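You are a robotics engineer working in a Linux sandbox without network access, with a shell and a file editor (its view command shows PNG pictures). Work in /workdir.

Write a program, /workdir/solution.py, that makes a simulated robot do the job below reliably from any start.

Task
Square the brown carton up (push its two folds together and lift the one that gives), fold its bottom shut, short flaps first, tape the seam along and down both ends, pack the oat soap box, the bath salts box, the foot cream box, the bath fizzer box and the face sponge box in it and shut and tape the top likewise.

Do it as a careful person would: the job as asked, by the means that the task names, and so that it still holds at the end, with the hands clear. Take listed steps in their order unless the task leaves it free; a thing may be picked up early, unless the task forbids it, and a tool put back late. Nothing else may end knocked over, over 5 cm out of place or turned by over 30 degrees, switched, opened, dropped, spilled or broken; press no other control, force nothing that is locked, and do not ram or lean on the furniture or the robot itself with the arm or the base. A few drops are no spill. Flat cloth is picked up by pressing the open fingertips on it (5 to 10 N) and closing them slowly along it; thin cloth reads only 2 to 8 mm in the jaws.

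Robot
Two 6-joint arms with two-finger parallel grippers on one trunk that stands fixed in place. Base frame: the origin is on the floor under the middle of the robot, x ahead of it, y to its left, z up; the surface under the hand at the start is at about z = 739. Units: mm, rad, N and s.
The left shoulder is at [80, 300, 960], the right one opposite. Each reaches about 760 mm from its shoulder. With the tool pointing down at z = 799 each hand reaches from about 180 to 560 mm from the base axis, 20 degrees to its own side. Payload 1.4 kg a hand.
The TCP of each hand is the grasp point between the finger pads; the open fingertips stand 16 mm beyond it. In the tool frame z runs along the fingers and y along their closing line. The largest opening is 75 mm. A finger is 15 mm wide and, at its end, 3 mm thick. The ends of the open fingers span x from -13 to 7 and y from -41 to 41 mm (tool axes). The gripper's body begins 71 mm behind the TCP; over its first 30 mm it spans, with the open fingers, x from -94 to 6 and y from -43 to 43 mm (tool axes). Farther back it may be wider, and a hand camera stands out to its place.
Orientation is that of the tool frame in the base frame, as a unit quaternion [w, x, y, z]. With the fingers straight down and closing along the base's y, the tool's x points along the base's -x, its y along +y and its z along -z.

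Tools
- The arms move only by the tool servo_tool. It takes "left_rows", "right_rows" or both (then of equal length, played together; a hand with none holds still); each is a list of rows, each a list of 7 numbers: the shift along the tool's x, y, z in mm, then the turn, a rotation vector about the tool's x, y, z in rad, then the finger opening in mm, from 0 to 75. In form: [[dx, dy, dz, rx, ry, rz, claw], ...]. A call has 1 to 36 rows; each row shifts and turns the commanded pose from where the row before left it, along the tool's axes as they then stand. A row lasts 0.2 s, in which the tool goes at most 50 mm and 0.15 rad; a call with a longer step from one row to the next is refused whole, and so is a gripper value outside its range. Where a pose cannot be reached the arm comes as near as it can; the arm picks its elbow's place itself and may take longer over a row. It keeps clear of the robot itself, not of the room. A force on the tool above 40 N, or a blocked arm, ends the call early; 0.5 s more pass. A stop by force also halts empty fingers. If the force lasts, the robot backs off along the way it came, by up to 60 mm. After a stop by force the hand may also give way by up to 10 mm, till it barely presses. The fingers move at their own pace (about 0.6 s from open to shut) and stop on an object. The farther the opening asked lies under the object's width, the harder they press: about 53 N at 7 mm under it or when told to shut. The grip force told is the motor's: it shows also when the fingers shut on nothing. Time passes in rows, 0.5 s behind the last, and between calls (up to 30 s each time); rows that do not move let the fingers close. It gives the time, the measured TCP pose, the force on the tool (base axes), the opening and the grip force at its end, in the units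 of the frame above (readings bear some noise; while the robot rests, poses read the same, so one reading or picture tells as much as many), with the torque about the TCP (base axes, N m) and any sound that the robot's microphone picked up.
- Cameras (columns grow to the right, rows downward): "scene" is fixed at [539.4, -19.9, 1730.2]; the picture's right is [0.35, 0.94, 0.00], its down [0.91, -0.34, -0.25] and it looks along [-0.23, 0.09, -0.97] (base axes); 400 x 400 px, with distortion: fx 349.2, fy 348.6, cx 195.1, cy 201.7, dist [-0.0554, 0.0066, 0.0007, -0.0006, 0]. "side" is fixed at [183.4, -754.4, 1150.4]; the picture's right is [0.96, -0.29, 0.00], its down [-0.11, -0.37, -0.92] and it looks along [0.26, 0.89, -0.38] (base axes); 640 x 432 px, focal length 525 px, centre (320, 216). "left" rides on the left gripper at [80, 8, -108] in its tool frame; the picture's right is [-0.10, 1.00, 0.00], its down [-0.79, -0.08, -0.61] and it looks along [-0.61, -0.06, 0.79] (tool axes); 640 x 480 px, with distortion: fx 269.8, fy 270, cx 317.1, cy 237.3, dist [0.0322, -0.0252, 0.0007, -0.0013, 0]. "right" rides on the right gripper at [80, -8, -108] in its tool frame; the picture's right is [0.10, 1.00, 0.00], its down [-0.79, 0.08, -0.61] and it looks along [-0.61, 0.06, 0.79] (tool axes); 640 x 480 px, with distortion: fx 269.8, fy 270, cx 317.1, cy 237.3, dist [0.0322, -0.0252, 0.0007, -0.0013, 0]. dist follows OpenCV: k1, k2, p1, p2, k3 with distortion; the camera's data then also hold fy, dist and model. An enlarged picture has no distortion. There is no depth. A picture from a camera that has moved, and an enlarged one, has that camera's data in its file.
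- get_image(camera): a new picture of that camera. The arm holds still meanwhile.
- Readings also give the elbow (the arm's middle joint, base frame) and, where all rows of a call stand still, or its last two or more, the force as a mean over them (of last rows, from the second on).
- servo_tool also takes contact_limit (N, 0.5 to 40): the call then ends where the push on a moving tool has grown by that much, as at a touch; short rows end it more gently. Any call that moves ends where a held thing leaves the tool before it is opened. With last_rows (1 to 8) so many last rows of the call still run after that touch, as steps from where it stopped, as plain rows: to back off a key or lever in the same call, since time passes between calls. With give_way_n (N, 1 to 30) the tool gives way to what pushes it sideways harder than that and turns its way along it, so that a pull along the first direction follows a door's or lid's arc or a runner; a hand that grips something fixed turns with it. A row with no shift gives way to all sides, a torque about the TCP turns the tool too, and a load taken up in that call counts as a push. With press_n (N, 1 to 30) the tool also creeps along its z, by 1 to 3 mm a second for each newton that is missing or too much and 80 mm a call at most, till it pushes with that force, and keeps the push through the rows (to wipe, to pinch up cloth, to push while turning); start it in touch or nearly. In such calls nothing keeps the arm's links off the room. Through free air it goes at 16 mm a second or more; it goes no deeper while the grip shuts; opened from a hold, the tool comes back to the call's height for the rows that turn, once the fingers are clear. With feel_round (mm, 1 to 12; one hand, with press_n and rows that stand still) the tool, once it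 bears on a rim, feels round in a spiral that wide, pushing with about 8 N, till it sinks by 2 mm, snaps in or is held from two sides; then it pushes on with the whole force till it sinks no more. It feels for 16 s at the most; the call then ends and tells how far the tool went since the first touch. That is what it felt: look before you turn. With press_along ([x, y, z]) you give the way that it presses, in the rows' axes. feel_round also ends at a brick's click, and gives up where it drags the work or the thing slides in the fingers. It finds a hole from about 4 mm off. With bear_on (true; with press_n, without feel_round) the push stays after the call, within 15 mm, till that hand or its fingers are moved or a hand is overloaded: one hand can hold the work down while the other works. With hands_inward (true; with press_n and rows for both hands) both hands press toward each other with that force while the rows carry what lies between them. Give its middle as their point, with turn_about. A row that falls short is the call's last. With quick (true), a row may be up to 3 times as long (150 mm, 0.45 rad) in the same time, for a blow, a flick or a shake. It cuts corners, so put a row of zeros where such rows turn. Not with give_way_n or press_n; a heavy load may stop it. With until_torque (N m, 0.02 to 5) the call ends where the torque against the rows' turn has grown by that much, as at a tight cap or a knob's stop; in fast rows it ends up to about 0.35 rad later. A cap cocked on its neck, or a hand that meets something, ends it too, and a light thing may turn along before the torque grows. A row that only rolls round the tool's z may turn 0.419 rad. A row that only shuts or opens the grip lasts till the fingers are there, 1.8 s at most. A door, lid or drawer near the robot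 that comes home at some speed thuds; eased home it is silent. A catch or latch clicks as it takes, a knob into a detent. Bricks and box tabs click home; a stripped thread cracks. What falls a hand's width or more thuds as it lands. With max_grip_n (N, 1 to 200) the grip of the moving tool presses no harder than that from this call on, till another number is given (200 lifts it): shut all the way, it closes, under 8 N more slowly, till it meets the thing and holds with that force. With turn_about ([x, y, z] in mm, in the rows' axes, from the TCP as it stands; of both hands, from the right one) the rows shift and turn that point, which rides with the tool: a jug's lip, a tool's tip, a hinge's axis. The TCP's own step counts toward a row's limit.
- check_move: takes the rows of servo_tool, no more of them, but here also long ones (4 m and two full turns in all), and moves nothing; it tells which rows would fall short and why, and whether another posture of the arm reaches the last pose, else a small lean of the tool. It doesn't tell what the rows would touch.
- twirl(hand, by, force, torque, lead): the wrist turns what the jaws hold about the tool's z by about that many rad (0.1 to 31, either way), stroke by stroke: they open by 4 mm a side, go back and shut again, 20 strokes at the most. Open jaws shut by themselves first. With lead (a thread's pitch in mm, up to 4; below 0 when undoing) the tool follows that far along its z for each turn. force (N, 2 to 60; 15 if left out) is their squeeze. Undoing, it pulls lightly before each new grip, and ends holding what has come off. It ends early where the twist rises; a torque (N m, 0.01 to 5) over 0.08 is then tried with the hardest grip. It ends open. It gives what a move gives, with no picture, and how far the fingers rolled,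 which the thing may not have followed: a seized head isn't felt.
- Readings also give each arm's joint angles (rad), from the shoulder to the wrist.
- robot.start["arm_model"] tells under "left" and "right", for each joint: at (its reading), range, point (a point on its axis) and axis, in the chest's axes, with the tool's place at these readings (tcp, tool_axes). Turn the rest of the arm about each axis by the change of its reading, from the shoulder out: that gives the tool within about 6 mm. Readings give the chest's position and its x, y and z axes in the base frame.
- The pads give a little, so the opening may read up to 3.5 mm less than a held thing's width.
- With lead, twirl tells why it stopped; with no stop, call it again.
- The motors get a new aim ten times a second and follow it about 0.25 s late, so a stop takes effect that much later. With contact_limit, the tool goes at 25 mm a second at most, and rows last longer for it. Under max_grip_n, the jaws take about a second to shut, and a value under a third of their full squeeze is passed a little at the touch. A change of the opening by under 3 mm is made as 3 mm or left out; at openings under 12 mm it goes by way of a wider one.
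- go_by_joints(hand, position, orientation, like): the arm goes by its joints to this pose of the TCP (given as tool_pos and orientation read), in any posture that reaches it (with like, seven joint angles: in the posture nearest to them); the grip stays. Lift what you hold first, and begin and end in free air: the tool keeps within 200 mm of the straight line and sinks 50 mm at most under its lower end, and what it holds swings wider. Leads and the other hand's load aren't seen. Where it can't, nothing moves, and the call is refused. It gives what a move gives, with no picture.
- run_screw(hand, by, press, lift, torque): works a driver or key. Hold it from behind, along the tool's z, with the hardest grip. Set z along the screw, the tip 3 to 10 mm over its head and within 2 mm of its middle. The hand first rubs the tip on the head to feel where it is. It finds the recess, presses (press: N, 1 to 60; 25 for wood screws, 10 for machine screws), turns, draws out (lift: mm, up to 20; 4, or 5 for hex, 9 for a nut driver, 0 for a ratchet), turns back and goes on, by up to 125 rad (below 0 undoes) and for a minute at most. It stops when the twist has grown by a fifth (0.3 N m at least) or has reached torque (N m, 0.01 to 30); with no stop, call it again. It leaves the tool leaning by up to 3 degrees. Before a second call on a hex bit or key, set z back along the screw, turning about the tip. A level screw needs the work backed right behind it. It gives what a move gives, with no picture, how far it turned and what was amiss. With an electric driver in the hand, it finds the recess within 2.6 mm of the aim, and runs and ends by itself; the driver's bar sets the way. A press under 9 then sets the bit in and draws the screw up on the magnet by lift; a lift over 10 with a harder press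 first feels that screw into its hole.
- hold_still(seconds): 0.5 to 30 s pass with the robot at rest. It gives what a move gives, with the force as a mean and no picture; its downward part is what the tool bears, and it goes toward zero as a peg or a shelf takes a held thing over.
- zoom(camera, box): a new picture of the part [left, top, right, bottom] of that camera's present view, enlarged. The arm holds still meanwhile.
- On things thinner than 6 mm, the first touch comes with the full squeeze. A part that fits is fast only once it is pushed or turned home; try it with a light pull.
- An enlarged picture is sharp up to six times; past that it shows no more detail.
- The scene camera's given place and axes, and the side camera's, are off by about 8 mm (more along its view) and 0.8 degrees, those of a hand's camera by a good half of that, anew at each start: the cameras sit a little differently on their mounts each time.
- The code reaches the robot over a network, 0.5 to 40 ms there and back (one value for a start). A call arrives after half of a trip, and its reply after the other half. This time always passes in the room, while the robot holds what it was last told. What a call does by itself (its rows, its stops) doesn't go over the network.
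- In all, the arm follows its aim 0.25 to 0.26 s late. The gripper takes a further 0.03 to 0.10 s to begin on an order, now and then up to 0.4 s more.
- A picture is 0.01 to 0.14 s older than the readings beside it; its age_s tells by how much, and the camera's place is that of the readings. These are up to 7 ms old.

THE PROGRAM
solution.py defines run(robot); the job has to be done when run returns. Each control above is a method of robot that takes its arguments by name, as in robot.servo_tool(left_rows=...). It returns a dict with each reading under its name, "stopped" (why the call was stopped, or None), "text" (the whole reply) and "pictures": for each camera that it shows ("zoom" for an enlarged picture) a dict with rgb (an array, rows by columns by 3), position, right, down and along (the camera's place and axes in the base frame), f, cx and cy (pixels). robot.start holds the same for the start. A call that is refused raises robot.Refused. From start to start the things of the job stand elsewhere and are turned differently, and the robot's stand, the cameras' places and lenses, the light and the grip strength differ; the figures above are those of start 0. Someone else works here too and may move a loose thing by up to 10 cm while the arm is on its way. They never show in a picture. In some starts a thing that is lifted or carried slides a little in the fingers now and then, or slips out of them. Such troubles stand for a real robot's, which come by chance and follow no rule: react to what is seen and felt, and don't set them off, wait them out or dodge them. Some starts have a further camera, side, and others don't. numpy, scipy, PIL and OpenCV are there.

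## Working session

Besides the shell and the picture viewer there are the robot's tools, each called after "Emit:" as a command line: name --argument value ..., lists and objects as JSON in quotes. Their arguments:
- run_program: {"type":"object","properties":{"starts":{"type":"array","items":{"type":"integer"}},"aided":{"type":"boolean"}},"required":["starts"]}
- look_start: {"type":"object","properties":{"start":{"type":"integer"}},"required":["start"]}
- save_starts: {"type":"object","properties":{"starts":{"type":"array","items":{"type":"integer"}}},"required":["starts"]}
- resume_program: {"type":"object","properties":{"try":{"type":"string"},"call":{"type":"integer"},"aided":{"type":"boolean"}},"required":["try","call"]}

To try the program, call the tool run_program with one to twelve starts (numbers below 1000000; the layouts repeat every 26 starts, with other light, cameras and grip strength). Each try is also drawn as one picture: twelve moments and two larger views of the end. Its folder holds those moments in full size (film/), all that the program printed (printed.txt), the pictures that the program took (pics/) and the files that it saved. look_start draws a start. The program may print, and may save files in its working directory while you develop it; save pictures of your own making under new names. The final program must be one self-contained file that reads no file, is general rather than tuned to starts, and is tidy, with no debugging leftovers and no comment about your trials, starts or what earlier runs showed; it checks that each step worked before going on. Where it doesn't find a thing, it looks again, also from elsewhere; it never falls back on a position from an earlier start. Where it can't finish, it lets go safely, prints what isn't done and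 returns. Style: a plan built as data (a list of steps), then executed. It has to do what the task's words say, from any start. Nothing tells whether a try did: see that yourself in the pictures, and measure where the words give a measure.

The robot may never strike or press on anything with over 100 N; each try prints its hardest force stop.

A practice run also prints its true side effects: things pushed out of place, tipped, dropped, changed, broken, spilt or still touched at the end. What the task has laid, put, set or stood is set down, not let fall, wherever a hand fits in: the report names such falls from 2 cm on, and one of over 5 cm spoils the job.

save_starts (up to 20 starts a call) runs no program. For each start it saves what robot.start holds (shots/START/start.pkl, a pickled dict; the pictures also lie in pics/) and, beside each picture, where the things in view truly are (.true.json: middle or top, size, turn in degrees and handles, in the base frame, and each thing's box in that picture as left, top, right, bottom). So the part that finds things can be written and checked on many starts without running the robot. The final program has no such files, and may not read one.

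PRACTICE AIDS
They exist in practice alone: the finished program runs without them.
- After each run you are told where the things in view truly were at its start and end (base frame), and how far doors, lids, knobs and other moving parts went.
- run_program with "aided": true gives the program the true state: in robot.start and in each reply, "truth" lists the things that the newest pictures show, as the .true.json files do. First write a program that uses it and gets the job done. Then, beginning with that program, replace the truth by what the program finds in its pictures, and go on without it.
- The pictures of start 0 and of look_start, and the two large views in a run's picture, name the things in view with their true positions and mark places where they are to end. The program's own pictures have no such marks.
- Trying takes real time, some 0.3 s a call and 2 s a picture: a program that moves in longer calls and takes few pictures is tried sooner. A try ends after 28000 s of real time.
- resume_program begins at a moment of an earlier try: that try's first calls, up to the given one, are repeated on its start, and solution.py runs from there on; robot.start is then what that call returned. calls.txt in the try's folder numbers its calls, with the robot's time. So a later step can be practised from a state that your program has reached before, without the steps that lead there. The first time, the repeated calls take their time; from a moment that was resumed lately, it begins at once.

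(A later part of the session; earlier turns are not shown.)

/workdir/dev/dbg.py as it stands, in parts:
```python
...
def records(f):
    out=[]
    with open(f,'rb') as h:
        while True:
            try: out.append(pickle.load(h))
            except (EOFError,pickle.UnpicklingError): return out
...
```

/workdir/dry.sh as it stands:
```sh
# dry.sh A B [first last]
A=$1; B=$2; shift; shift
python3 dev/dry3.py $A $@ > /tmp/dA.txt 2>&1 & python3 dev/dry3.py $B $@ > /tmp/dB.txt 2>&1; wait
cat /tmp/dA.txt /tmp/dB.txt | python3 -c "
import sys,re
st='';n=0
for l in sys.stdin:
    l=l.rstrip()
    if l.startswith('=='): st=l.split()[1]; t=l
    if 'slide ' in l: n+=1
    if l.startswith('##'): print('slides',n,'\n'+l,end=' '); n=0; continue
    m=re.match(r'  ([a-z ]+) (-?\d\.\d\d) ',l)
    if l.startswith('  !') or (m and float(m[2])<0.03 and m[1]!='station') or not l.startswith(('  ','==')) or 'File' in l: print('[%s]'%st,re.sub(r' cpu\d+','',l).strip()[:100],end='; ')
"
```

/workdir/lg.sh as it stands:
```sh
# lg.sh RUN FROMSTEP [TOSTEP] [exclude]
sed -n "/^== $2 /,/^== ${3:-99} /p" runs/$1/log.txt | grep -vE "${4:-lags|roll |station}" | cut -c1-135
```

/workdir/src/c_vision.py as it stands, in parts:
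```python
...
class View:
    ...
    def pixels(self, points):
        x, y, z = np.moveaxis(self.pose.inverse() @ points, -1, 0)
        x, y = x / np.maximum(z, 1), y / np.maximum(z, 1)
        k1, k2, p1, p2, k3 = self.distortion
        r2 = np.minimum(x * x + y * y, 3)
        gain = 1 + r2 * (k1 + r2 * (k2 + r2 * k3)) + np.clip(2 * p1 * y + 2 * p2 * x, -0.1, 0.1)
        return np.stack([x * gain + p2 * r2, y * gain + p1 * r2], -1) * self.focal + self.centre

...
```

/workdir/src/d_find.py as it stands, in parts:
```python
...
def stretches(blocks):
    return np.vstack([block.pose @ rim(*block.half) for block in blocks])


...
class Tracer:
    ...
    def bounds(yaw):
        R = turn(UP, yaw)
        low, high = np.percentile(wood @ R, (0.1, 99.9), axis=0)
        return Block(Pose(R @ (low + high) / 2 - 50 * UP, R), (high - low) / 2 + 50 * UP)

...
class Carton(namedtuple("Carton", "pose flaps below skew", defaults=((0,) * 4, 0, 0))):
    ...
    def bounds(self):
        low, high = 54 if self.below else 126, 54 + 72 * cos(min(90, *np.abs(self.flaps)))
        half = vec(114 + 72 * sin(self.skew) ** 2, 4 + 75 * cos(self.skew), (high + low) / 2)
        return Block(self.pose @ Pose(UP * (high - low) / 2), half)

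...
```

```bash
cd /workdir && cat src/b_motion.py; (sh dry.sh 2 21 1 9 > /tmp/dry_out.txt 2>&1 &)
```

```text
from a_geometry import *

# ---------------------------------------------------------------- motion

Aim = namedtuple("Aim", "pose grip force near", defaults=(None, ZERO, ()))
Aim.__doc__ = """A tool pose, the finger opening, the force to put on the work there,
and the blocks that nothing but shut fingertips may touch."""
Load = namedtuple("Load", "names grasp balls weight centre contact")
Load.__doc__ = """What a hand carries: the names of its blocks, the tool's pose on it, and in the
tool frame the balls that fill it, its weight's centre and the point that does the work."""
NO_LOAD = Load((), Pose(), np.zeros((0, 4)), 0, ZERO, TIP)
DOWN = axes(-UP, -EX)
TURNS = [turn(UP, way) @ turn(EY, -lean) @ turn(UP, roll - way) @ DOWN
         for lean in range(0, 76, 15)
         for way in np.linspace(0, 360, max(1, round(22 * sin(lean))), endpoint=False)
         for roll in range(0, 360, 30)]
PARKED = vec(0.1, -0.7, 2.1, 1.15, 1.57, 0)


def tip_at(point, R):
    return Pose(point - R @ TIP, R)


def shifted(path, by):
    return [aim._replace(pose=aim.pose + by) for aim in path]


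class Arm:
    """One arm. Its poses are true ones; its joint angles and its command are the motors'."""

    def __init__(self, hand):
        self.hand = hand
        self.base, self.offsets = Pose(), np.zeros(6)
        self.aim = self.command = None
        self.load, self.push, self.astray = NO_LOAD, ZERO, False

    def pose_at(self, q):
        return self.base @ tool_pose(self.hand, q + self.offsets)

    def solve(self, pose):
        """Joint angles for a pose, and how far (rad) they are from any limit."""
        q, margin = joints(self.hand, self.base.inverse() @ pose)
        q -= self.offsets
        return q, min(margin, *(q - JOINT_LOW).tolist(), *(JOINT_HIGH - q).tolist())

    def joints(self):
        return self.solve(self.aim.pose)[0]

    def yielding(self, aim):
        """The joint angles under whose command the soft joints come to rest at the aim."""
        q = self.solve(aim.pose)[0]
        torque = joint_torque(self.hand, q + self.offsets, self.load.contact, aim.force)
        torque += joint_torque(self.hand, q + self.offsets, self.load.centre, UP * self.load.weight)
        return np.clip(q + torque / JOINT_STIFFNESS, JOINT_LOW, JOINT_HIGH)

    def balls(self, q, grip=None):
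        grip = self.aim.grip if grip is None else grip
        carried = np.vstack([hand_balls(self.hand, grip), self.load.balls])
        balls = arm_balls(self.hand, np.atleast_2d(q) + self.offsets, carried)
        balls[..., :3] = self.base @ balls[..., :3]
        return balls


class Rig:
    """The robot, its last readings and the blocks that its arms keep clear of."""

    def __init__(self, robot):
        self.robot = robot
        self.reading = robot.start
        self.arms = {h: Arm(h) for h in SIDE}
        self.blocks = {}
        self.sounds = []
        self.random = np.random.default_rng(0)
        self.take_stock()

    def take_stock(self, *hands):
        """Take the measured poses for the commanded ones."""
        for h in hands or SIDE:
            arm = self.arms[h]
            arm.command, arm.astray = self.read_pose(h), bool(hands)
            arm.aim = Aim(self.pose(h), 0 if arm.load.weight else min(75, max(0, self.width(h))))

    def read_pose(self, hand):
        w, x, y, z = self.reading[hand + "_orientation"]
        return Pose(self.reading[hand + "_tool_pos"], Rotation.from_quat([x, y, z, w]).as_matrix())

    def angles(self, hand):
        return joints(hand, self.read_pose(hand))[0]

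    def pose(self, hand):
        return self.arms[hand].pose_at(self.angles(hand))

    def width(self, hand):
        return self.reading[hand + "_width"]

    def force(self, hand):
        return vec(*self.reading.get(hand + "_mean force", self.reading[hand + "_force"]))

    def wait(self, seconds):
        self.reading = self.robot.hold_still(seconds=seconds)

    def move(self, paths, speed=25, rest=0):
        """Lead the hands through lists of aims, together, at so many mm a row."""
        paths = {h: [p] if isinstance(p, Aim) else p for h, p in paths.items()}
        tracks = {h: [self.arms[h].aim] for h in paths}
        for i in range(max(map(len, paths.values()))):
            legs, count = {}, 1
            for h, path in paths.items():
                a, b = tracks[h][-1], path[min(i, len(path) - 1)]
                legs[h] = a, b
                contact = self.arms[h].load.contact
                count = max(count, norm(b.pose.p - a.pose.p) / speed, norm(b.force - a.force) / 4,
                            norm(b.pose @ contact - a.pose @ contact) / speed,
                            norm(turn_vector(a.pose.R.T @ b.pose.R)) / min(0.13, speed / 150))
            count = int(np.ceil(count - 1e-6))
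            for h, (a, b) in legs.items():
                pivot = Pose(self.arms[h].load.contact)
                tracks[h] += [Aim((a.pose @ pivot).toward(b.pose @ pivot, t) @ pivot.inverse(),
                                  a.grip if b.grip is None else b.grip,
                                  a.force + (b.force - a.force) * t)
                              for t in np.arange(1, count + 1) / count]
        steps = [{h: track[k] for h, track in tracks.items()}
                 for k in range(1, len(tracks[next(iter(tracks))]))]
        self.play(steps + steps[-1:] * rest)

    def play(self, steps, **options):
        rows, origins = {h: [] for h in steps[0]}, []
        for k, step in enumerate(steps):
            commands = {h: tool_pose(h, self.arms[h].yielding(aim)) for h, aim in step.items()}
            jumps = [self.arms[h].command.inverse() @ c for h, c in commands.items()]
            count = 1 + int(max(max(norm(j.p) / 49, norm(turn_vector(j.R)) / 0.147) for j in jumps))
            origins += [k] * count
            for h, aim in step.items():
                arm = self.arms[h]
                first = arm.command
                for t in np.arange(1, count + 1) / count:
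                    command = first.toward(commands[h], t)
                    row = arm.command.inverse() @ command
                    rows[h].append([float(v) for v in (*row.p, *turn_vector(row.R), aim.grip)])
                    arm.command, arm.aim, arm.push = command, aim, aim.force
        aims = {h: arm.aim for h, arm in self.arms.items()}
        for k in range(0, len(origins), 36):
            self.reading = self.robot.servo_tool(**{h + "_rows": r[k:k + 36] for h, r in rows.items()}, **options)
            self.sounds += re.findall(r"\w+", str(self.reading.get("heard", "")))
            trouble = self.reading["stopped"]
            for h, arm in self.arms.items():
                arm.astray |= h + " hand out of reach" in self.reading["text"]
                if arm.load.weight and (self.width(h) < 12 or h + " hand): the held thing left" in str(trouble)):
                    trouble, arm.load = "the %s has slipped from the fingers" % arm.load.names[0], NO_LOAD
            if self.reading["stopped"]:
                self.take_stock()
            if idle := re.search(r"row (\d+).*the held thing left", str(trouble)):
                return self.play([{**aims, **step} for step in steps[origins[k + int(idle[1]) - 1]:]], **options)
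            if trouble:
                raise Failed(trouble)

    def resync(self, hand):
        """After a row that fell short, bring the robot's command back to the one kept here."""
        arm = self.arms[hand]
        if arm.astray:
            x, y, z, w = Rotation.from_matrix(arm.command.R).as_quat().tolist()
            try:
                self.reading = self.robot.go_by_joints(hand=hand, position=arm.command.p.tolist(),
                                                       orientation=[w, x, y, z])
                arm.astray = False
            except self.robot.Refused:
                self.take_stock(hand)

    def shift(self, hand, by, **options):
        aim = self.arms[hand].aim
        self.move({hand: Aim(aim.pose + by, aim.grip)}, **options)

    def grip(self, hand, opening, force=200):
        self.play([{hand: self.arms[hand].aim._replace(grip=opening)}] * 3, max_grip_n=force)

    def lag(self, hand, aim):
        contact = self.arms[hand].load.contact
        return aim.pose @ contact - self.pose(hand) @ contact

    def steer(self, hand, path, speed, limit=20):
        """Follow a path aim by aim, making up for where the soft arm comes to rest; gives the last lag."""
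        trim = ZERO
        for aim in path:
            self.move({hand: aim._replace(pose=aim.pose + trim)}, speed, rest=1)
            lag = self.lag(hand, aim)
            if norm(lag) > limit:
                raise Failed("the %s hand has met something on its way" % hand)
            trim = np.clip(trim + 0.7 * lag, -8, 8)
        return lag

    def lead(self, paths, speed):
        """Follow paths with a thing between both hands' tips, squeezing along the line between them."""
        trims, swing = {h: ZERO for h in SIDE}, np.eye(3)
        for pair in zip(*(paths[h] for h in SIDE)):
            aims = dict(zip(SIDE, pair))
            self.move({h: aim._replace(pose=aim.pose + trims[h], force=swing @ aim.force)
                       for h, aim in aims.items()}, speed, rest=1)
            lags = {h: self.lag(h, aim) * (1, 1, 0) for h, aim in aims.items()}
            line = pair[0].pose @ TIP - pair[1].pose @ TIP
            askew = lags["left"] - lags["right"]
            trims = {h: np.clip(trims[h] + 0.5 * (lags[h] - s * unit(line) * (askew @ unit(line)) / 2), -30, 30)
                     for h, s in SIDE.items()}
            swing = turn(UP, heading(line - askew) - heading(line))
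            self.lags = getattr(self, "lags", [])[-20:] + ["%d,%d/%d,%d" % (*lags["left"][:2], *lags["right"][:2])]  # DEV
            if max(map(norm, lags.values())) > 45 or askew @ unit(line) > 24:
                raise Failed("the fingertips have slipped")

    def gaps(self, hand, q, grip=None, ignore=()):
        """Clearance (mm) of the arm at each of the joint angles."""
        balls = self.arms[hand].balls(q, grip)
        ignore = (*ignore, *self.arms[hand].load.names)
        blocks = ROBOT_BLOCKS + [b for name, b in self.blocks.items() if name not in ignore]
        gaps = [block_gap(balls, block) for block in blocks]
        gaps.append(block_gap(balls[:, :-LINK_BALLS], Block(Pose(SHOULDER * (1, SIDE[hand], 1)), vec(55, 55, 55))))
        if "other arm" not in ignore:
            other = self.arms[OTHER[hand]]
            gaps.append(ball_gap(balls, other.balls(other.joints())) - 10)
        return np.min(gaps, 0)

    def ease(self, paths, ignore=(), beat=-np.inf):
        """How easily the paths can be followed; below zero they cannot."""
        score, angles = 1, {}
        for h, path in paths.items():
            angles[h] = []
            for aim in path:
                q, margin = self.arms[h].solve(aim.pose)
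                score = min(score, margin - 0.05)
                if score <= beat:
                    return score
                angles[h].append(q)
        for h, path in paths.items():
            for aim, q in zip(path, angles[h]):
                if aim.near and score > beat:
                    balls = self.arms[h].balls(q, aim.grip)[:, 0 if aim.grip else FINGERTIP_BALLS:]
                    score = min(score, *(block_gap(balls, block)[0] / 25 for block in aim.near))
        if score <= beat:
            return score
        grips = {h: max(a.grip or 0 for a in path) for h, path in paths.items()}
        commands = {h: [self.arms[h].yielding(aim) if aim.force.any() else q for aim, q in zip(path, angles[h])]
                    for h, path in paths.items()}
        balls = {h: self.arms[h].balls(angles[h] + commands[h], grips[h]) for h in paths}
        if len(paths) == 2:
            ignore = (*ignore, "other arm")
            score = min(score, (ball_gap(*balls.values()).min() - 8) / 50)
        for h in paths:
            score = min(score, self.gaps(h, angles[h], grips[h], ignore).min() / 60,
                        block_gap(balls[h], ROBOT_BLOCKS[0]).min() / 40)
        return score

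    def best(self, make, options, ignore=(), enough=np.inf, least=-np.inf):
        """The easiest of the paths that make(*option) gives: (ease, option, paths)."""
        best = (least, None, None)
        for option in options:
            paths = make(*option)
            score = self.ease(paths, ignore, best[0]) if paths else least
            if score > best[0]:
                best = (score, option, paths)
            if score >= enough:
                break
        return best

    def route(self, hand, goal, grip, ignore):
        """Joint angles that lead from the arm's aim to the goal through free air."""
        first = self.arms[hand].joints()
        ends = np.array([first, goal])
        weight = vec(450, 450, 400, 250, 200, 130) + 150 * bool(self.arms[hand].load.weight > 3)
        end_gaps = self.gaps(hand, ends, grip, ignore)

        def free(a, b, room):
            q = np.linspace(a, b, int(norm((b - a) * weight) / 20) + 2)
            away = norm((q[:, None] - ends) * weight)
            needed = np.minimum(room, (end_gaps - 3 + 0.1 * away).min(1))
            return all((self.gaps(hand, q[k::3], grip, ignore) >= needed[k::3]).all()
                       for k in (1, 0, 2)[:len(q)])

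        def length(way):
            return norm(np.diff(way, axis=0) * weight).sum()

        low, high = JOINT_LOW + vec(.2, .8, .5, .1, .25, .1), JOINT_HIGH - vec(.2, .2, .1, .1, .25, .1)
        for room, spread in ((35, 0.5), (25, 0.8), (15, 1.2), (8, 1.2)):
            ways = [ends]
            for _ in range(300):
                size = spread * self.random.uniform(0.2, 1)
                common = self.random.normal(0, size, 6)
                shares = [(0.5,), (0.1, 0.9), (0, 1), (0.1,), (0.9,)][self.random.integers(5)]
                vias = [first + (goal - first) * t + common + self.random.normal(0, size / 3, 6)
                        for t in shares]
                ways.append(np.array([first, *np.clip(vias, low, high), goal]))
            for way in sorted(ways, key=length):
                if all(free(a, b, room) for a, b in zip(way, way[1:])):
                    return way
        raise Failed("no free way for the %s arm" % hand)

    def travel(self, hand, aim, ignore=(), speed=40):
        """Go to an aim round everything known."""
        self.resync(hand)
        grip = self.arms[hand].aim.grip if aim.grip is None else aim.grip
        way = self.route(hand, self.arms[hand].solve(aim.pose)[0], grip, ignore)
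        path = []
        for a, b in zip(way, way[1:]):
            line = np.linspace(a, b, 9)
            p, R, _ = forward(hand, line)
            rows = max(norm(np.diff(p + R @ self.arms[hand].load.contact, axis=0)).max() / speed,
                       norm(np.diff(p, axis=0)).max() / speed,
                       norm(turn_vector(np.swapaxes(R[:-1], 1, 2) @ R[1:])).max() / 0.125,
                       np.abs(b - a).max() / 8 / 0.2) * 8.4
            path += [Aim(self.arms[hand].pose_at(q), grip) for q in np.linspace(a, b, int(rows) + 2)[1:]]
            path.append(path[-1])
        self.move({hand: path}, speed)
        self.resync(hand)

    def park(self, *hands):
        for h in hands or SIDE:
            if norm(self.arms[h].joints() - PARKED) > 0.02:
                self.travel(h, Aim(self.arms[h].pose_at(PARKED)))

    def withdraw(self):
        """Ease off whatever the hands press on, and raise them till they are clear."""
        paths = {}
        for h, arm in self.arms.items():
            paths[h] = [Aim(arm.aim.pose + -15 * arm.push / max(norm(arm.push), 1), arm.aim.grip)]
            while len(paths[h]) < 11 and self.gaps(h, arm.solve(paths[h][-1].pose)[0], None, ["other arm"]) < 15:
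                higher = paths[h][-1].pose.back(8) + 14 * UP
                if arm.solve(higher)[1] < 0:
                    break
                paths[h].append(Aim(higher, arm.aim.grip))
        self.move(paths, 12)
```

```bash
cd /workdir && cat src/c_vision.py
```

```text
from b_motion import *

# ---------------------------------------------------------------- pictures


class View:
    """A picture, the camera's pose, and the balls of the arms that may hide things in it."""

    def __init__(self, camera, picture, balls):
        self.camera = camera
        self.rgb = np.asarray(picture["rgb"], np.uint8)
        self.given = self.pose = Pose(picture["position"], axes(picture["along"], picture["right"]))
        self.focal = vec(picture["f"], picture.get("fy", picture["f"]))
        self.centre = vec(picture["cx"], picture["cy"])
        self.distortion = vec(*picture.get("dist", np.zeros(5)))
        self.size = vec(*self.rgb.shape[1::-1])
        self.balls, self.free = balls, None

    def masked(self):
        """Work out how far the sight is free in each cell of 8 by 8 pixels."""
        grid = np.mgrid[4:self.size[0]:8, 4:self.size[1]:8].T
        centres, radii = self.pose.inverse() @ self.balls[:, :3], self.balls[:, 3] + 7
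        along = self.rays(grid.reshape(-1, 2)) @ centres.T
        hit = (norm(centres) ** 2 - along ** 2 < radii ** 2) & (along > radii)
        self.free = np.where(hit, along, 1e5).min(1).reshape(grid.shape[:2])
        return self

    def rays(self, pixels):
        """Unit rays in the camera's axes."""
        flat = ((pixels - self.centre) / self.focal)[:, None]
        flat = cv2.undistortPoints(flat, np.eye(3), self.distortion)[:, 0]
        return unit(np.column_stack([flat, np.ones(len(flat))]))

    def pixels(self, points):
        x, y, z = np.moveaxis(self.pose.inverse() @ points, -1, 0)
        x, y = x / np.maximum(z, 1), y / np.maximum(z, 1)
        k1, k2, p1, p2, k3 = self.distortion
        r2 = np.minimum(x * x + y * y, 3)
        gain = 1 + r2 * (k1 + r2 * (k2 + r2 * k3)) + np.clip(2 * p1 * y + 2 * p2 * x, -0.1, 0.1)
        return np.stack([x * gain + p2 * r2, y * gain + p1 * r2], -1) * self.focal + self.centre

    def sees(self, points):
        pixels = self.pixels(points)
        cell = (np.clip(pixels, 0, self.size - 5) // 8).astype(int)
        inside = ((pixels > 2) & (pixels < self.size - 3)).all(-1)
        return inside & (norm(points - self.pose.p) < self.free[cell[..., 1], cell[..., 0]])

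    def colours(self, points):
        return sample(self.rgb, self.pixels(points))


def sample(image, pixels):
    """The image's values at an array of (column, row)."""
    shape = pixels.shape[:-1]
    flat = np.resize(np.clip(pixels, -9, 9999), (int(np.prod(shape)) // 1000 + 1, 1000, 2))
    values = cv2.remap(image, flat.astype(np.float32), None, cv2.INTER_LINEAR,
                       borderMode=cv2.BORDER_REPLICATE)
    return values.reshape(-1, *image.shape[2:])[:int(np.prod(shape))].reshape(shape + image.shape[2:])


def ground(low, high, z, step):
    """A level grid of points."""
    x, y = np.mgrid[low[0]:high[0]:step, low[1]:high[1]:step]
    return np.dstack([x, y, np.full(x.shape, z)])


# ---------------------------------------------------------------- calibration

def features(view, height):
    """Rays and descriptors of the marks in a picture, and in its likeness from straight above."""
    sift = cv2.SIFT_create(2000, contrastThreshold=0.008, edgeThreshold=8)
    grid = ground((150, -650), (850, 650), height, 1.25)
    seen = cv2.erode(view.sees(grid).astype(np.uint8), np.ones((9, 9)))
    clear = np.kron(view.free > 2000, np.ones((8, 8))).astype(np.uint8)
    pixels, descriptors = [np.zeros((0, 2))], [np.zeros((0, 128), np.float32)]
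    for image, mask in ((view.rgb, clear), (view.colours(grid), seen)):
        keys, found = sift.detectAndCompute(cv2.cvtColor(image, cv2.COLOR_RGB2GRAY), mask)
        if keys:
            at = np.array([key.pt for key in keys]) - 0.25
            pixels.append(at if mask is clear else view.pixels(sample(grid, at)))
            descriptors.append(np.sqrt(found / found.sum(1, keepdims=True)))
    return view.rays(np.vstack(pixels)), np.vstack(descriptors)


def matches(views, height):
    """Marks seen in two views: both views' numbers and both rays."""
    found = [features(view, height) for view in views]
    pairs = []
    for i, j in itertools.combinations(range(len(views)), 2):
        (rays_i, marks_i), (rays_j, marks_j) = found[i], found[j]
        base = views[j].pose.p - views[i].pose.p
        if norm(base) < 40:
            continue
        alike = marks_i @ marks_j.T
        a = np.flatnonzero(alike.argmax(0)[alike.argmax(1)] == np.arange(len(alike)))
        b = alike[a].argmax(1)
        second = np.where(rays_j[b] @ rays_j.T < cos(1), alike[a], 0).max(1)
        skew = np.cross(rays_i[a] @ views[i].pose.R.T, rays_j[b] @ views[j].pose.R.T) @ unit(base)
        good = (1 - alike[a, b] < 0.6 * (1 - second)) & (np.abs(skew) < 0.2)
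        a, b = rays_i[a[good]], rays_j[b[good]]
        pairs.append((np.full(len(a), i), np.full(len(a), j), a, b))
    return [np.concatenate(part) for part in zip(*pairs)]


def adjust(errors, spread, scales, x=None):
    """Robust least squares for numbers that are expected to lie within their spread of zero."""
    x = np.zeros(len(spread)) if x is None else x
    steps = np.diag(spread)[spread > 0]
    for scale in scales:
        e = errors(x)
        slopes = np.array([errors(x + 0.001 * step) - e for step in steps]) / 0.001
        weighted = slopes / (1 + (e / scale) ** 2) ** 2 / scale ** 2
        x = x - np.linalg.solve(weighted @ slopes.T + np.eye(len(steps)),
                                weighted @ e + x[spread > 0] / spread[spread > 0]) @ steps
    return x


def nudge(numbers):
    return Pose(numbers[:3], cv2.Rodrigues(numbers[3:])[0])


class Eyes:
    """The cameras. For each it keeps the given mount and how the true one differs from that."""

    HOME = vec(0, 0.3, 1.58, 1.26, 1.57, 0)

    def __init__(self, rig):
        self.rig = rig
        first = {c: self.view(c, rig.robot.start["pictures"][c]) for c in ("scene", *SIDE)}
        self.scene = first["scene"]
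        self.mounts = {h: rig.read_pose(h).inverse() @ first[h].given for h in SIDE}
        self.slips = {c: Pose() for c in first}

    def view(self, camera, picture):
        rig = self.rig
        balls = [arm.balls(rig.angles(h), round(rig.width(h)))[0] for h, arm in rig.arms.items()]
        return View(camera, picture, np.vstack(balls))

    def angles(self, view):
        return joints(view.camera, view.given @ self.mounts[view.camera].inverse())[0]

    def look(self, camera, at=None, span=400):
        """A new view; with a point to look at, an enlarged one about so many mm wide."""
        if at is None:
            picture = self.rig.robot.get_image(camera=camera)["pictures"][camera]
        else:
            half = int(min(span / 2 * self.scene.focal[0] / norm(at - self.scene.pose.p),
                           *self.scene.size / 2))
            u, v = np.clip(self.scene.pixels(at), half, self.scene.size - half).astype(int).tolist()
            box = [u - half, v - half, u + half, v + half]
            picture = self.rig.robot.zoom(camera=camera, box=box)["pictures"]["zoom"]
        view = self.view(camera, picture)
        if camera in SIDE:
            view.pose = self.rig.arms[camera].pose_at(self.angles(view)) @ self.mounts[camera]
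        view.pose = view.pose @ self.slips[camera]
        return view.masked()

    def peer(self, hand, target, distance, slants=(0, 35), near=()):
        """Point a hand's camera at a target, at a slant from the vertical within a range."""
        mount = self.mounts[hand]

        def over(R):
            sight = R @ mount.R @ unit((0, -0.35, 1))
            if cos(slants[1]) <= -sight[2] <= cos(slants[0]):
                return {hand: [Aim(Pose(target - sight * distance - R @ mount.p, R), 75, ZERO, near)]}

        paths = self.rig.best(over, zip(TURNS), least=0.05)[2]
        if paths:
            self.rig.travel(hand, paths[hand][0])
        else:
            self.rig.park(hand)

    def watch(self, target, span=460, hands=SIDE):
        """Views of a place from the scene camera and, from beside its sight, the empty hands."""
        way = self.scene.pose.p - target
        sight = Block(Pose(target + way / 2, axes(way, EX)), vec(span / 3, span / 3, norm(way) / 2))
        hands = [h for h in hands if not self.rig.arms[h].load.weight]
        for h in sorted(hands, key=lambda h: norm(self.rig.pose(h).p - target)):
            self.peer(h, target, span, (30, 65), [sight])
        return [self.look("scene", target, span), *map(self.look, hands)]

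    def calibrate(self, views, height):
        """Correct arms, cameras and views so that the views agree; gives the table's height."""
        i, j, rays_i, rays_j = matches(views, height)
        angles = [self.angles(v) if v.camera in SIDE else None for v in views]
        spread = np.concatenate([[12], [4, 4, 8] + [0.008] * 3, [2.5, 2.5, 5, 0.004, 0.004, 0.004] * 2,
                                 [0.008, 0.012, 0.025, 0.06, 0.03, 0.06] * 2, ([3] * 3 + [0.01] * 3) * 2,
                                 [0.002] * 6 * len(views)])

        def unpack(x):
            parts = x[1:].reshape(-1, 6)
            self.slips = dict(zip(("scene", *SIDE), map(nudge, parts[:3])))
            for (h, arm), offsets, base in zip(self.rig.arms.items(), parts[3:5], parts[5:7]):
                home, bent = forward(h, [self.HOME, self.HOME + offsets])[0]
                arm.offsets, arm.base = offsets, Pose(home) @ nudge(base) @ Pose(-bent)
            for view, q, play in zip(views, angles, parts[7:]):
                c = view.camera
                pose = view.given if q is None else self.rig.arms[c].pose_at(q + play) @ self.mounts[c]
                view.pose = pose @ self.slips[c]
            return np.array([v.pose.p for v in views]), np.array([v.pose.R for v in views])

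        def meet(x):
            """How far (pixels) each pair of rays is from meeting, and from doing so on the table."""
            p, R = unpack(x)
            a, b = np.einsum("nij,nj->ni", R[i], rays_i), np.einsum("nij,nj->ni", R[j], rays_j)
            normal, by_a, by_b = np.cross(a, b), np.cross(p[j] - p[i], a), np.cross(p[j] - p[i], b)
            far_a, far_b = ((by * normal).sum(1) / norm(normal) ** 2 for by in (by_b, by_a))
            points = (p[i] + far_a[:, None] * a + p[j] + far_b[:, None] * b) / 2
            return (400 * (by_a * b).sum(1) / np.hypot(norm(by_a), norm(by_b)),
                    400 * (points[:, 2] - height - x[0]) * norm(normal) / np.hypot(far_a, far_b), points)

        x = adjust(lambda x: meet(x)[0], spread * (np.arange(len(spread)) < 43), (60, 30, 15, 8, 4, 3))
        x = adjust(lambda x: meet(x)[0], spread, (4, 2, 1.5), x)
        apart, _, points = meet(x)
        good = np.abs(apart) < 1.5
        level = good & (np.abs(points[:, 2] - height) < 35)
        if level.sum() < 100:
            raise Failed("the cameras find too few marks in common")
        x[0] = np.percentile(points[level, 2], 25) - height
        used = np.concatenate([good, level])
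        x = adjust(lambda x: np.concatenate(meet(x)[:2])[used], spread, (1.5, 1, 1, 1), x)
        unpack(x)
        self.x = x  # DEV
        for h, arm in self.rig.arms.items():
            arm.aim = arm.aim._replace(pose=arm.pose_at(joints(h, arm.command)[0]))
        self.scene.pose = self.scene.given @ self.slips["scene"]
        return height + x[0]
```

```bash
cd /workdir && sh lg.sh 089_start19 10 11 | head -60; sh lg.sh 089_start17 17 18 "lags|station" | head -70
```

```text
== 10 pack the oat soap (1193 s, #596)
  relay 0.25 (0.241 387,251/89 [ 0.   0.2 -1. ]) 
   saw oat soap box 163,468 az126 | err 0,1,2 a-0.8
  >> left hand out of reach, approached as far as the arm can: row 4 (row 4: the arm would meet the robot's body; short by 8.0 mm and 0
  >> left hand out of reach, approached as far as the arm can: row 1 (row 1: the arm would meet the robot's body; short by 8.0 mm and 0
pack the oat soap box: the left hand has met something on its way
  tips [278.3 400.4 -47.3] [-442.1  169.6  170.2] [620, 557, 552, 275, 223]
#601 L e[ 5  3 40] F[0 0 0] w75 R e[ 2 -1  4] F[0 0 0] w75 c[505 118 792] az78 w89 th89.6 
  >> left hand out of reach, approached as far as the arm can: row 18 (row 18: joint 4 at its end (1 is at the shoulder); short by 13.0
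   saw carton 503,117 az78 sk-0.5 f0,1,-2,-1 q56 | err -2,-1,4 a-0.2 sk-0.4 f0,1,0,1
   saw oat soap box NOTHING 
   saw oat soap box NOTHING 
   saw oat soap box NOTHING 
   saw oat soap box NOTHING 
pack the oat soap box: the oat soap box is not to be seen
  tips [108.7 282.3 184.5] [-72.6 219.7  95.7] [618, 610]
#633 L e[ 1 -2  0] F[ 0 -1 -1] w75 R e[-2 -1  3] F[-1 -1  0] w75 c[505 119 792] az78 w89 th89.6 kb90 rb90
   saw carton 503,116 az78 sk-0.5 f1,1,-1,-1 q57 | err -2,-2,4 a-0.2 sk-0.4 f0,1,0,1
   saw oat soap box NOTHING 
   saw oat soap box NOTHING 
   saw oat soap box NOTHING 
   saw oat soap box NOTHING 
pack the oat soap box: the oat soap box is not to be seen
  tips [110.6 283.8 183.2] [-73.8 216.3  96.2] [618, 610]
#664 L e[ 0 -1 -2] F[ 0 -1  0] w75 R e[ 1 -4  3] F[ 0 -1  1] w75 c[505 119 792] az78 w89 th89.6 kb90 rb90
   saw carton 503,118 az78 sk-0.1 f2,1,-2,-1 q56 | err -1,-1,4 a0.1 sk-0.4 f0,1,0,1
   saw oat soap box NOTHING 
   saw oat soap box NOTHING 
   saw oat soap box NOTHING 
   saw oat soap box NOTHING 
pack the oat soap box: the oat soap box is not to be seen
  tips [111.6 283.4 183.6] [-72.8 218.8  94.2] [618, 610]
#695 L e[ 0  0 -1] F[0 1 0] w75 R e[ 0 -3  1] F[ 0 -1  1] w75 c[505 119 792] az78 w89 th89.6 kb90 rb90
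STOPPED
== 17 tape the top seam (1572 s, #752)
  slide 0.30 (530,60/153 ([ 0.  0. 10.] [-0. -1. -0.] ((0 55 55) (0 10 45)))) 
   saw carton 531,60 az150 sk-0.7 f89,48,89,50 q62 | err -2,-12,4 a-25.0 sk-0.1 f88,46,-99,47
  steadying the carton 0.12 ([-0.6  0.6 -0.5] 90) 
   saw tape gun 696,-447 az-57 | err 7,5,2 a0.4
  grip  ([-2. -1. -0.] 21.8 56.7) 
  load  (4.4 2.1 0 1.6) 
  holding the flaps 0.29 (35) 
#777 held L e[-10   7  -7] F[-2  1 20] w50 R e[ 2 -2 -2] F[ 1  0 -4] w22 c[533  72 785] az175 w89 th89.9 kb90 fb90 lb90 kt90 ft90 lt90
  load  (0.1 1.8 0 0.2) 
  roll  (-122,-1,-47R -121,1,-39 -121,1,-22R -121,1,-7R -132,-6,9 -137,-2,-1) 
  load  (-0.3 1 0 -0.2) 
  roll  (-100,3,10R -92,0,10 -68,1,10R -50,0,10R -29,-1,10R -10,-1,10R 0,-1,13 -6,-3,29) 
  load  (0.1 1.2 0 0.3) 
  roll  (-14,2,9 -9,0,10 13,0,9R 33,1,9R 51,2,9R 69,1,9R 87,0,9R 103,0,8R 103,-4,14 104,-2,25) 
  load  (0.1 1.4 0 0.2) 
  roll  (120,4,-11R 119,1,-22R 119,0,-37 119,-1,-46R 128,-5,-53 137,-2,-53) 
  >> heard: snap
  cut  (snap) 
#828 cut L e[ 1  4 -5] F[-2  2 16] w0 R e[1 3 1] F[ 0  0 -4] w22 c[526  56 786] az145 w88 th89.9 kb90 fb90 lb90 kt90 ft90 lt90 rt90
  load  (0.2 2.1 0 -1.1) 
   saw tape gun 696,-444 az-58 | err 8,7,1 a0.8
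   saw carton 530,61 az150 sk-1.1 f90,90,90,90 q61,56 | err 4,8,4 a6.8 sk-0.1 f90,90,-99,90
  tape  [ 11.  -0.  -6. -10. -12.  91.  90.  90.  84.  81.  78.  nan  nan  38.  38.] 
tape the top seam along and down both ends: the tape is missing in 4 places
  tips [245.  -94.9 124.6] [175.4 196.  125.2] [620, 529]
#844 L e[ 2  1 -1] F[ 0 -1  1] w75 R e[ 3  0 -1] F[0 0 0] w75 c[526  54 785] az144 w89 th89.9 kb90 fb90 lb90 kt90 ft90 lt90
   saw carton 529,61 az150 sk-1.1 f90,90,90,90 q61 | err 4,7,4 a6.8 sk-0.1 f90,90,-99,90
   saw tape gun 692,-448 az-58
  steadying the carton 0.13 ([-0.6  0.6 -0.5] 90) 
   saw tape gun 695,-444 az-58 | err 8,6,1 a0.6
   saw tape gun 695,-444 az-58 | err 8,6,1 a0.7
  grip  ([-1. -1. -1.] 21.8 56.6) 
  load  (4.5 2.1 0 2.3) 
  holding the flaps 0.29 (35) 
#875 held L e[-25  14  -7] F[-4  3 23] w50 R e[ 4 -1  3] F[ 1  0 -4] w22 c[528  56 785] az146 w89 th89.9 kb90 fb90 lb90 kt90 ft90 lt90 
  load  (0.7 1.9 0 0.5) 
  roll  (-123,0,-47R -123,2,-39 -123,1,-21R -123,1,-8R -134,-3,4 -135,-4,0) 
  load  (-0.5 1.1 0 -0.3) 
  roll  (-102,0,10R -90,3,10R -68,1,10R -49,1,10R -29,0,9R -9,1,9R -3,-2,14 -7,-4,29) 
  load  (0.1 1.6 0 0.1) 
  roll  (-14,2,9 -9,-1,9 12,1,9R 33,1,9R 52,1,9R 69,2,8R 86,1,8R 103,0,9R 103,-3,16 104,-1,23) 
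  load  (0.3 1.4 0 -0) 
  roll  (117,4,-12R 117,3,-21R 117,0,-35 117,-1,-45R 128,-8,-52 138,-3,-53) 
  >> heard: snap
  cut  (snap) 
#926 cut L e[-2  3 -5] F[-3  2 17] w0 R e[2 3 0] F[ 0  0 -5] w22 c[528  57 785] az149 w89 th89.9 kb90 fb90 lb90 kt90 ft90 lt90 rt90
  load  (0.7 1.7 0 -10) 
   saw tape gun NOTHING 
   saw tape gun 706,-444 az-57
   saw carton 530,61 az150 sk-1.0 f90,90,90,90 q60,54 | err 2,4,4 a-0.4 sk-0.1 f90,90,90,90
  tape  [ 10.   0.  -5. -10.  89.  90.  90.  89.  84.  80.  78.  nan  nan  38.  40.] 
tape the top seam along and down both ends: the tape is missing in 3 places
  tips [245.3 -95.3 125.4] [179.3 197.3 126.3] [620, 529]
#947 L e[4 0 0] F[1 0 0] w75 R e[ 2 -1  0] F[0 0 0] w75 c[528  57 785] az151 w89 th89.9 kb90 fb90 lb90 kt90 ft90 lt90 rt90
   saw carton 530,61 az150 sk-1.2 f90,90,90,90 q60 | err 0,0,4 a-6.6 sk-0.1 f90,90,-99,90
   saw tape gun 708,-444 az-57
  steadying the carton 0.13 ([-0.6  0.6 -0.5] 90) 
   saw tape gun 723,-434 az-56 | err 15,6,-17 a3.0
   saw tape gun 723,-434 az-55 | err 15,6,-17 a3.0
  grip  ([ 3. -0.  0.] 21.1 57.4) 
  load  (8.7 0 0 9.6) 
  holding the flaps 0.28 (35) 
#978 held L e[-27  14  -7] F[-5  3 23] w50 R e[-11  -3  -6] F[ 1  0 -5] w21 c[528  57 785] az151 w89 th89.9 kb90 fb90 lb90 kt90 ft90 lt
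  load  (1.2 0 0 1.4) 
  >> stopped in row 8 (right hand): the arm was blocked; the commanded pose is now the measured one
tape the top seam along and down both ends: stopped in row 8 (right hand): the arm was blocked; the commanded pose is now the measured 
  tips [79.9 -0.1  3. ] [-205.2  -33.8  136.9] [620, 508, 490, 481]
#983 L e[0 0 0] F[1 0 1] w50 R e[0 0 0] F[-1 -1 -3] w21 c[528  57 785] az151 w89 th89.9 kb90 fb90 lb90 kt90 ft90 lt90 rt90
  >> right hand out of reach, approached as far as the arm can: row 1 (row 1: joint 3 at its end (1 is at the shoulder); short by 12.0 
```

```bash
cd /workdir && cat dev/st.py; grep -n "def bare_spots" -A32 src/d_find.py; cat /tmp/dry_out.txt
```

```text
import sys,os; os.environ['DRY']='1'; sys.path.insert(0,'/workdir/dev')
from dry3 import *
def state(run,k=-1):
    """a dry job from a saved state of a run"""
    key,b,T=records('/workdir/runs/%s/state3.pkl'%run)[k]; d=Dry(int(run.split('start')[1])); d.saved=pickle.loads(b); r=d.saved['rig'].reading; j=DryJob(d); j.rig.reading=r; j.T=T; return j
import json
from f3 import draw,crop
def view(j,run,name):
    """a calibrated view of a run's picture (only its own hand is masked)"""
    f='/workdir/runs/%s/pics/%s'%(run,name); d=json.load(open(f+'.json')); d=d.get('camera',d); d['rgb']=tools.rd(f+'.png'); c=name.split('_')[1].replace('zoom','scene'); e=j.eyes
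    v=View(c,d,np.array([[0,0,-5000,1.]]))
    if c in SIDE: q=e.angles(v); v.pose=j.rig.arms[c].pose_at(q)@e.mounts[c]; v.balls=j.rig.arms[c].balls(q,70)[0]
    v.pose=v.pose@e.slips[c]; return v.masked()
417:def bare_spots(views, carton):
418-    """The number of places along the seam and down both ends that are seen to have no tape."""
419-    seam = [(x, 0, 2) for x in range(-100, 101, 20)] + [(x, 0, -z) for x in (-114, 114) for z in (16, 30)]
420-    normals = np.array([UP if z > 0 else np.sign(x) * EX for x, _, z in seam]) @ carton.pose.R.T
421-    points = carton.top @ (np.array(seam)[:, None] + np.outer((-12, 12, -45, 45), EY))
422-    contrasts = np.full(len(seam), np.nan)
423-    for view in views:
424-        ruddy = sample(cv2.blur(tones(view, 10), (3, 3)), view.pixels(points)) @ (1, 0, -1)
425-        shown = view.sees(points).all(1) & ((unit(view.pose.p - points[:, 0]) * normals).sum(1) > 0.35)
426-        contrasts[shown] = np.fmax(contrasts, ruddy[:, :2].min(1) - ruddy[:, 2:].mean(1))[shown]
427-    bare_spots.contrasts = contrasts  # DEV
428-    return (contrasts < 0.1).sum()
```

```bash
cd /workdir && cat > /tmp/t17.py <<'E'
import sys; sys.path.insert(0,'/workdir/dev')
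from st import *
R=records('/workdir/runs/089_start17/views.pkl')
idx=[i for i,r in enumerate(R) if r[0]=='carton']
print(len(R),[(i,r[0]) for i,r in enumerate(R)][-45:])
E
python3 /tmp/t17.py; grep -n "def crop" -A14 dev/f3.py; grep -n "def tones" -A10 src/d_find.py
```

```text
116 [(71, 'carton'), (72, 'carton'), (73, 'carton'), (74, 'carton'), (75, 'carton'), (76, 'carton'), (77, 'carton'), (78, 'carton'), (79, 'carton'), (80, 'tape gun'), (81, 'load'), (82, 'load'), (83, 'load'), (84, 'load'), (85, 'load'), (86, 'load'), (87, 'tape gun'), (88, 'carton'), (89, 'failed'), (90, 'carton'), (91, 'tape gun'), (92, 'tape gun'), (93, 'tape gun'), (94, 'load'), (95, 'load'), (96, 'load'), (97, 'load'), (98, 'load'), (99, 'load'), (100, 'tape gun'), (101, 'tape gun'), (102, 'carton'), (103, 'failed'), (104, 'carton'), (105, 'tape gun'), (106, 'tape gun'), (107, 'tape gun'), (108, 'load'), (109, 'load'), (110, 'failed'), (111, 'load'), (112, 'tape gun'), (113, 'tape gun'), (114, 'tape gun'), (115, 'tape gun')]
9:def crop(v,blocks,size=320,pad=12):
10-    P=v.pixels(stretches(blocks)).reshape(-1,2); c=(P.min(0)+P.max(0))/2; h=np.ptp(P,axis=0).max()/2+pad; k=min(5,size/2/h)
11-    return cv2.getRectSubPix(draw(v,blocks,k=k),(size,size),tuple(map(float,c*k)))
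12-if __name__=='__main__':
13-  ims=[]
14-  for s in map(int,sys.argv[1:]):
15-    V,T,e,z,m=pickle.load(open('cal/%d.pkl'%s,'rb')); t0=time.time()
16-    tb=find_table(V,z); o='%d table %d %s %.1fs'%(s,heading(tb.pose.R[:,0]),2*tb.half[:2],time.time()-t0)
17-    for n,g in GIFTS.items():
18-        p,l=spot(V,g.tint,tb,7+g.size[2]/2,30)
19-        P,q=Tracer(V[1:],g.tint).locate(solid(g.size),Pose(p),42,range(0,180,10))
20-        o+=' | %.1f %.1f %s %.0f'%(l,q,(P.p-T[n]['centre'])[:2].round().astype(int),wrap(heading(P.R[:,0])-T[n]['yaw'],90 if 'fizz' in n else 180))
21-    p,l=spot(V,RED,tb,65,50); c=Pose((102,-70,-29))
22-    P,q=Tracer(V[1:],RED).locate(lambda P:gun_shape(P@c),Pose(p),18,range(0,360,3)); P=P@c; G=T['red tape gun']
23-    print(o,'| gun %.1f %.1f'%(l,q),(P@(-237,46,0)-G['handles'][0]).round(),round(heading(P.R[:,0])-G['yaw'],1),'%.0fs'%(time.time()-t0))
23:def tones(view, dark=4):
24-    return np.log(cv2.GaussianBlur(view.rgb.astype(np.float32), None, 0.8) + dark)
25-
26-
27-@functools.lru_cache(maxsize=32)
28-def likeness(view, tint):
29-    """How clearly each pixel has a colour of the palette; the colour cast is judged by the wood."""
30-    red, green, blue = cv2.split(tones(view, 25))
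31-    colour, wood = red - green + 1j * (blue - green), 0.25 - 0.38j
32-    woody = colour[np.abs(colour / wood - 1) < 0.25] / wood
33-    if len(woody) > colour.size / 10:
```

```bash
cd /workdir && cat > /tmp/t17.py <<'E'
import sys; sys.path.insert(0,'/workdir/dev')
from st import *
R=records('/workdir/runs/089_start17/views.pkl')
ims=[]
def plain(v,blocks,size=420,pad=12):
    P=v.pixels(stretches(blocks)).reshape(-1,2); c=(P.min(0)+P.max(0))/2; h=np.ptp(P,axis=0).max()/2+pad; k=min(5,size/2/h)
    return cv2.getRectSubPix(cv2.resize(v.rgb,None,fx=k,fy=k),(size,size),tuple(map(float,c*k)))
for i in (88,102):
    r=R[i]
    ims.append(np.hstack([plain(v,[r[3].bounds()]) for v in r[1]]))
cv2.imwrite('v/a.png',np.vstack(ims)[...,::-1])
E
python3 /tmp/t17.py
```

```text
(no output)
```

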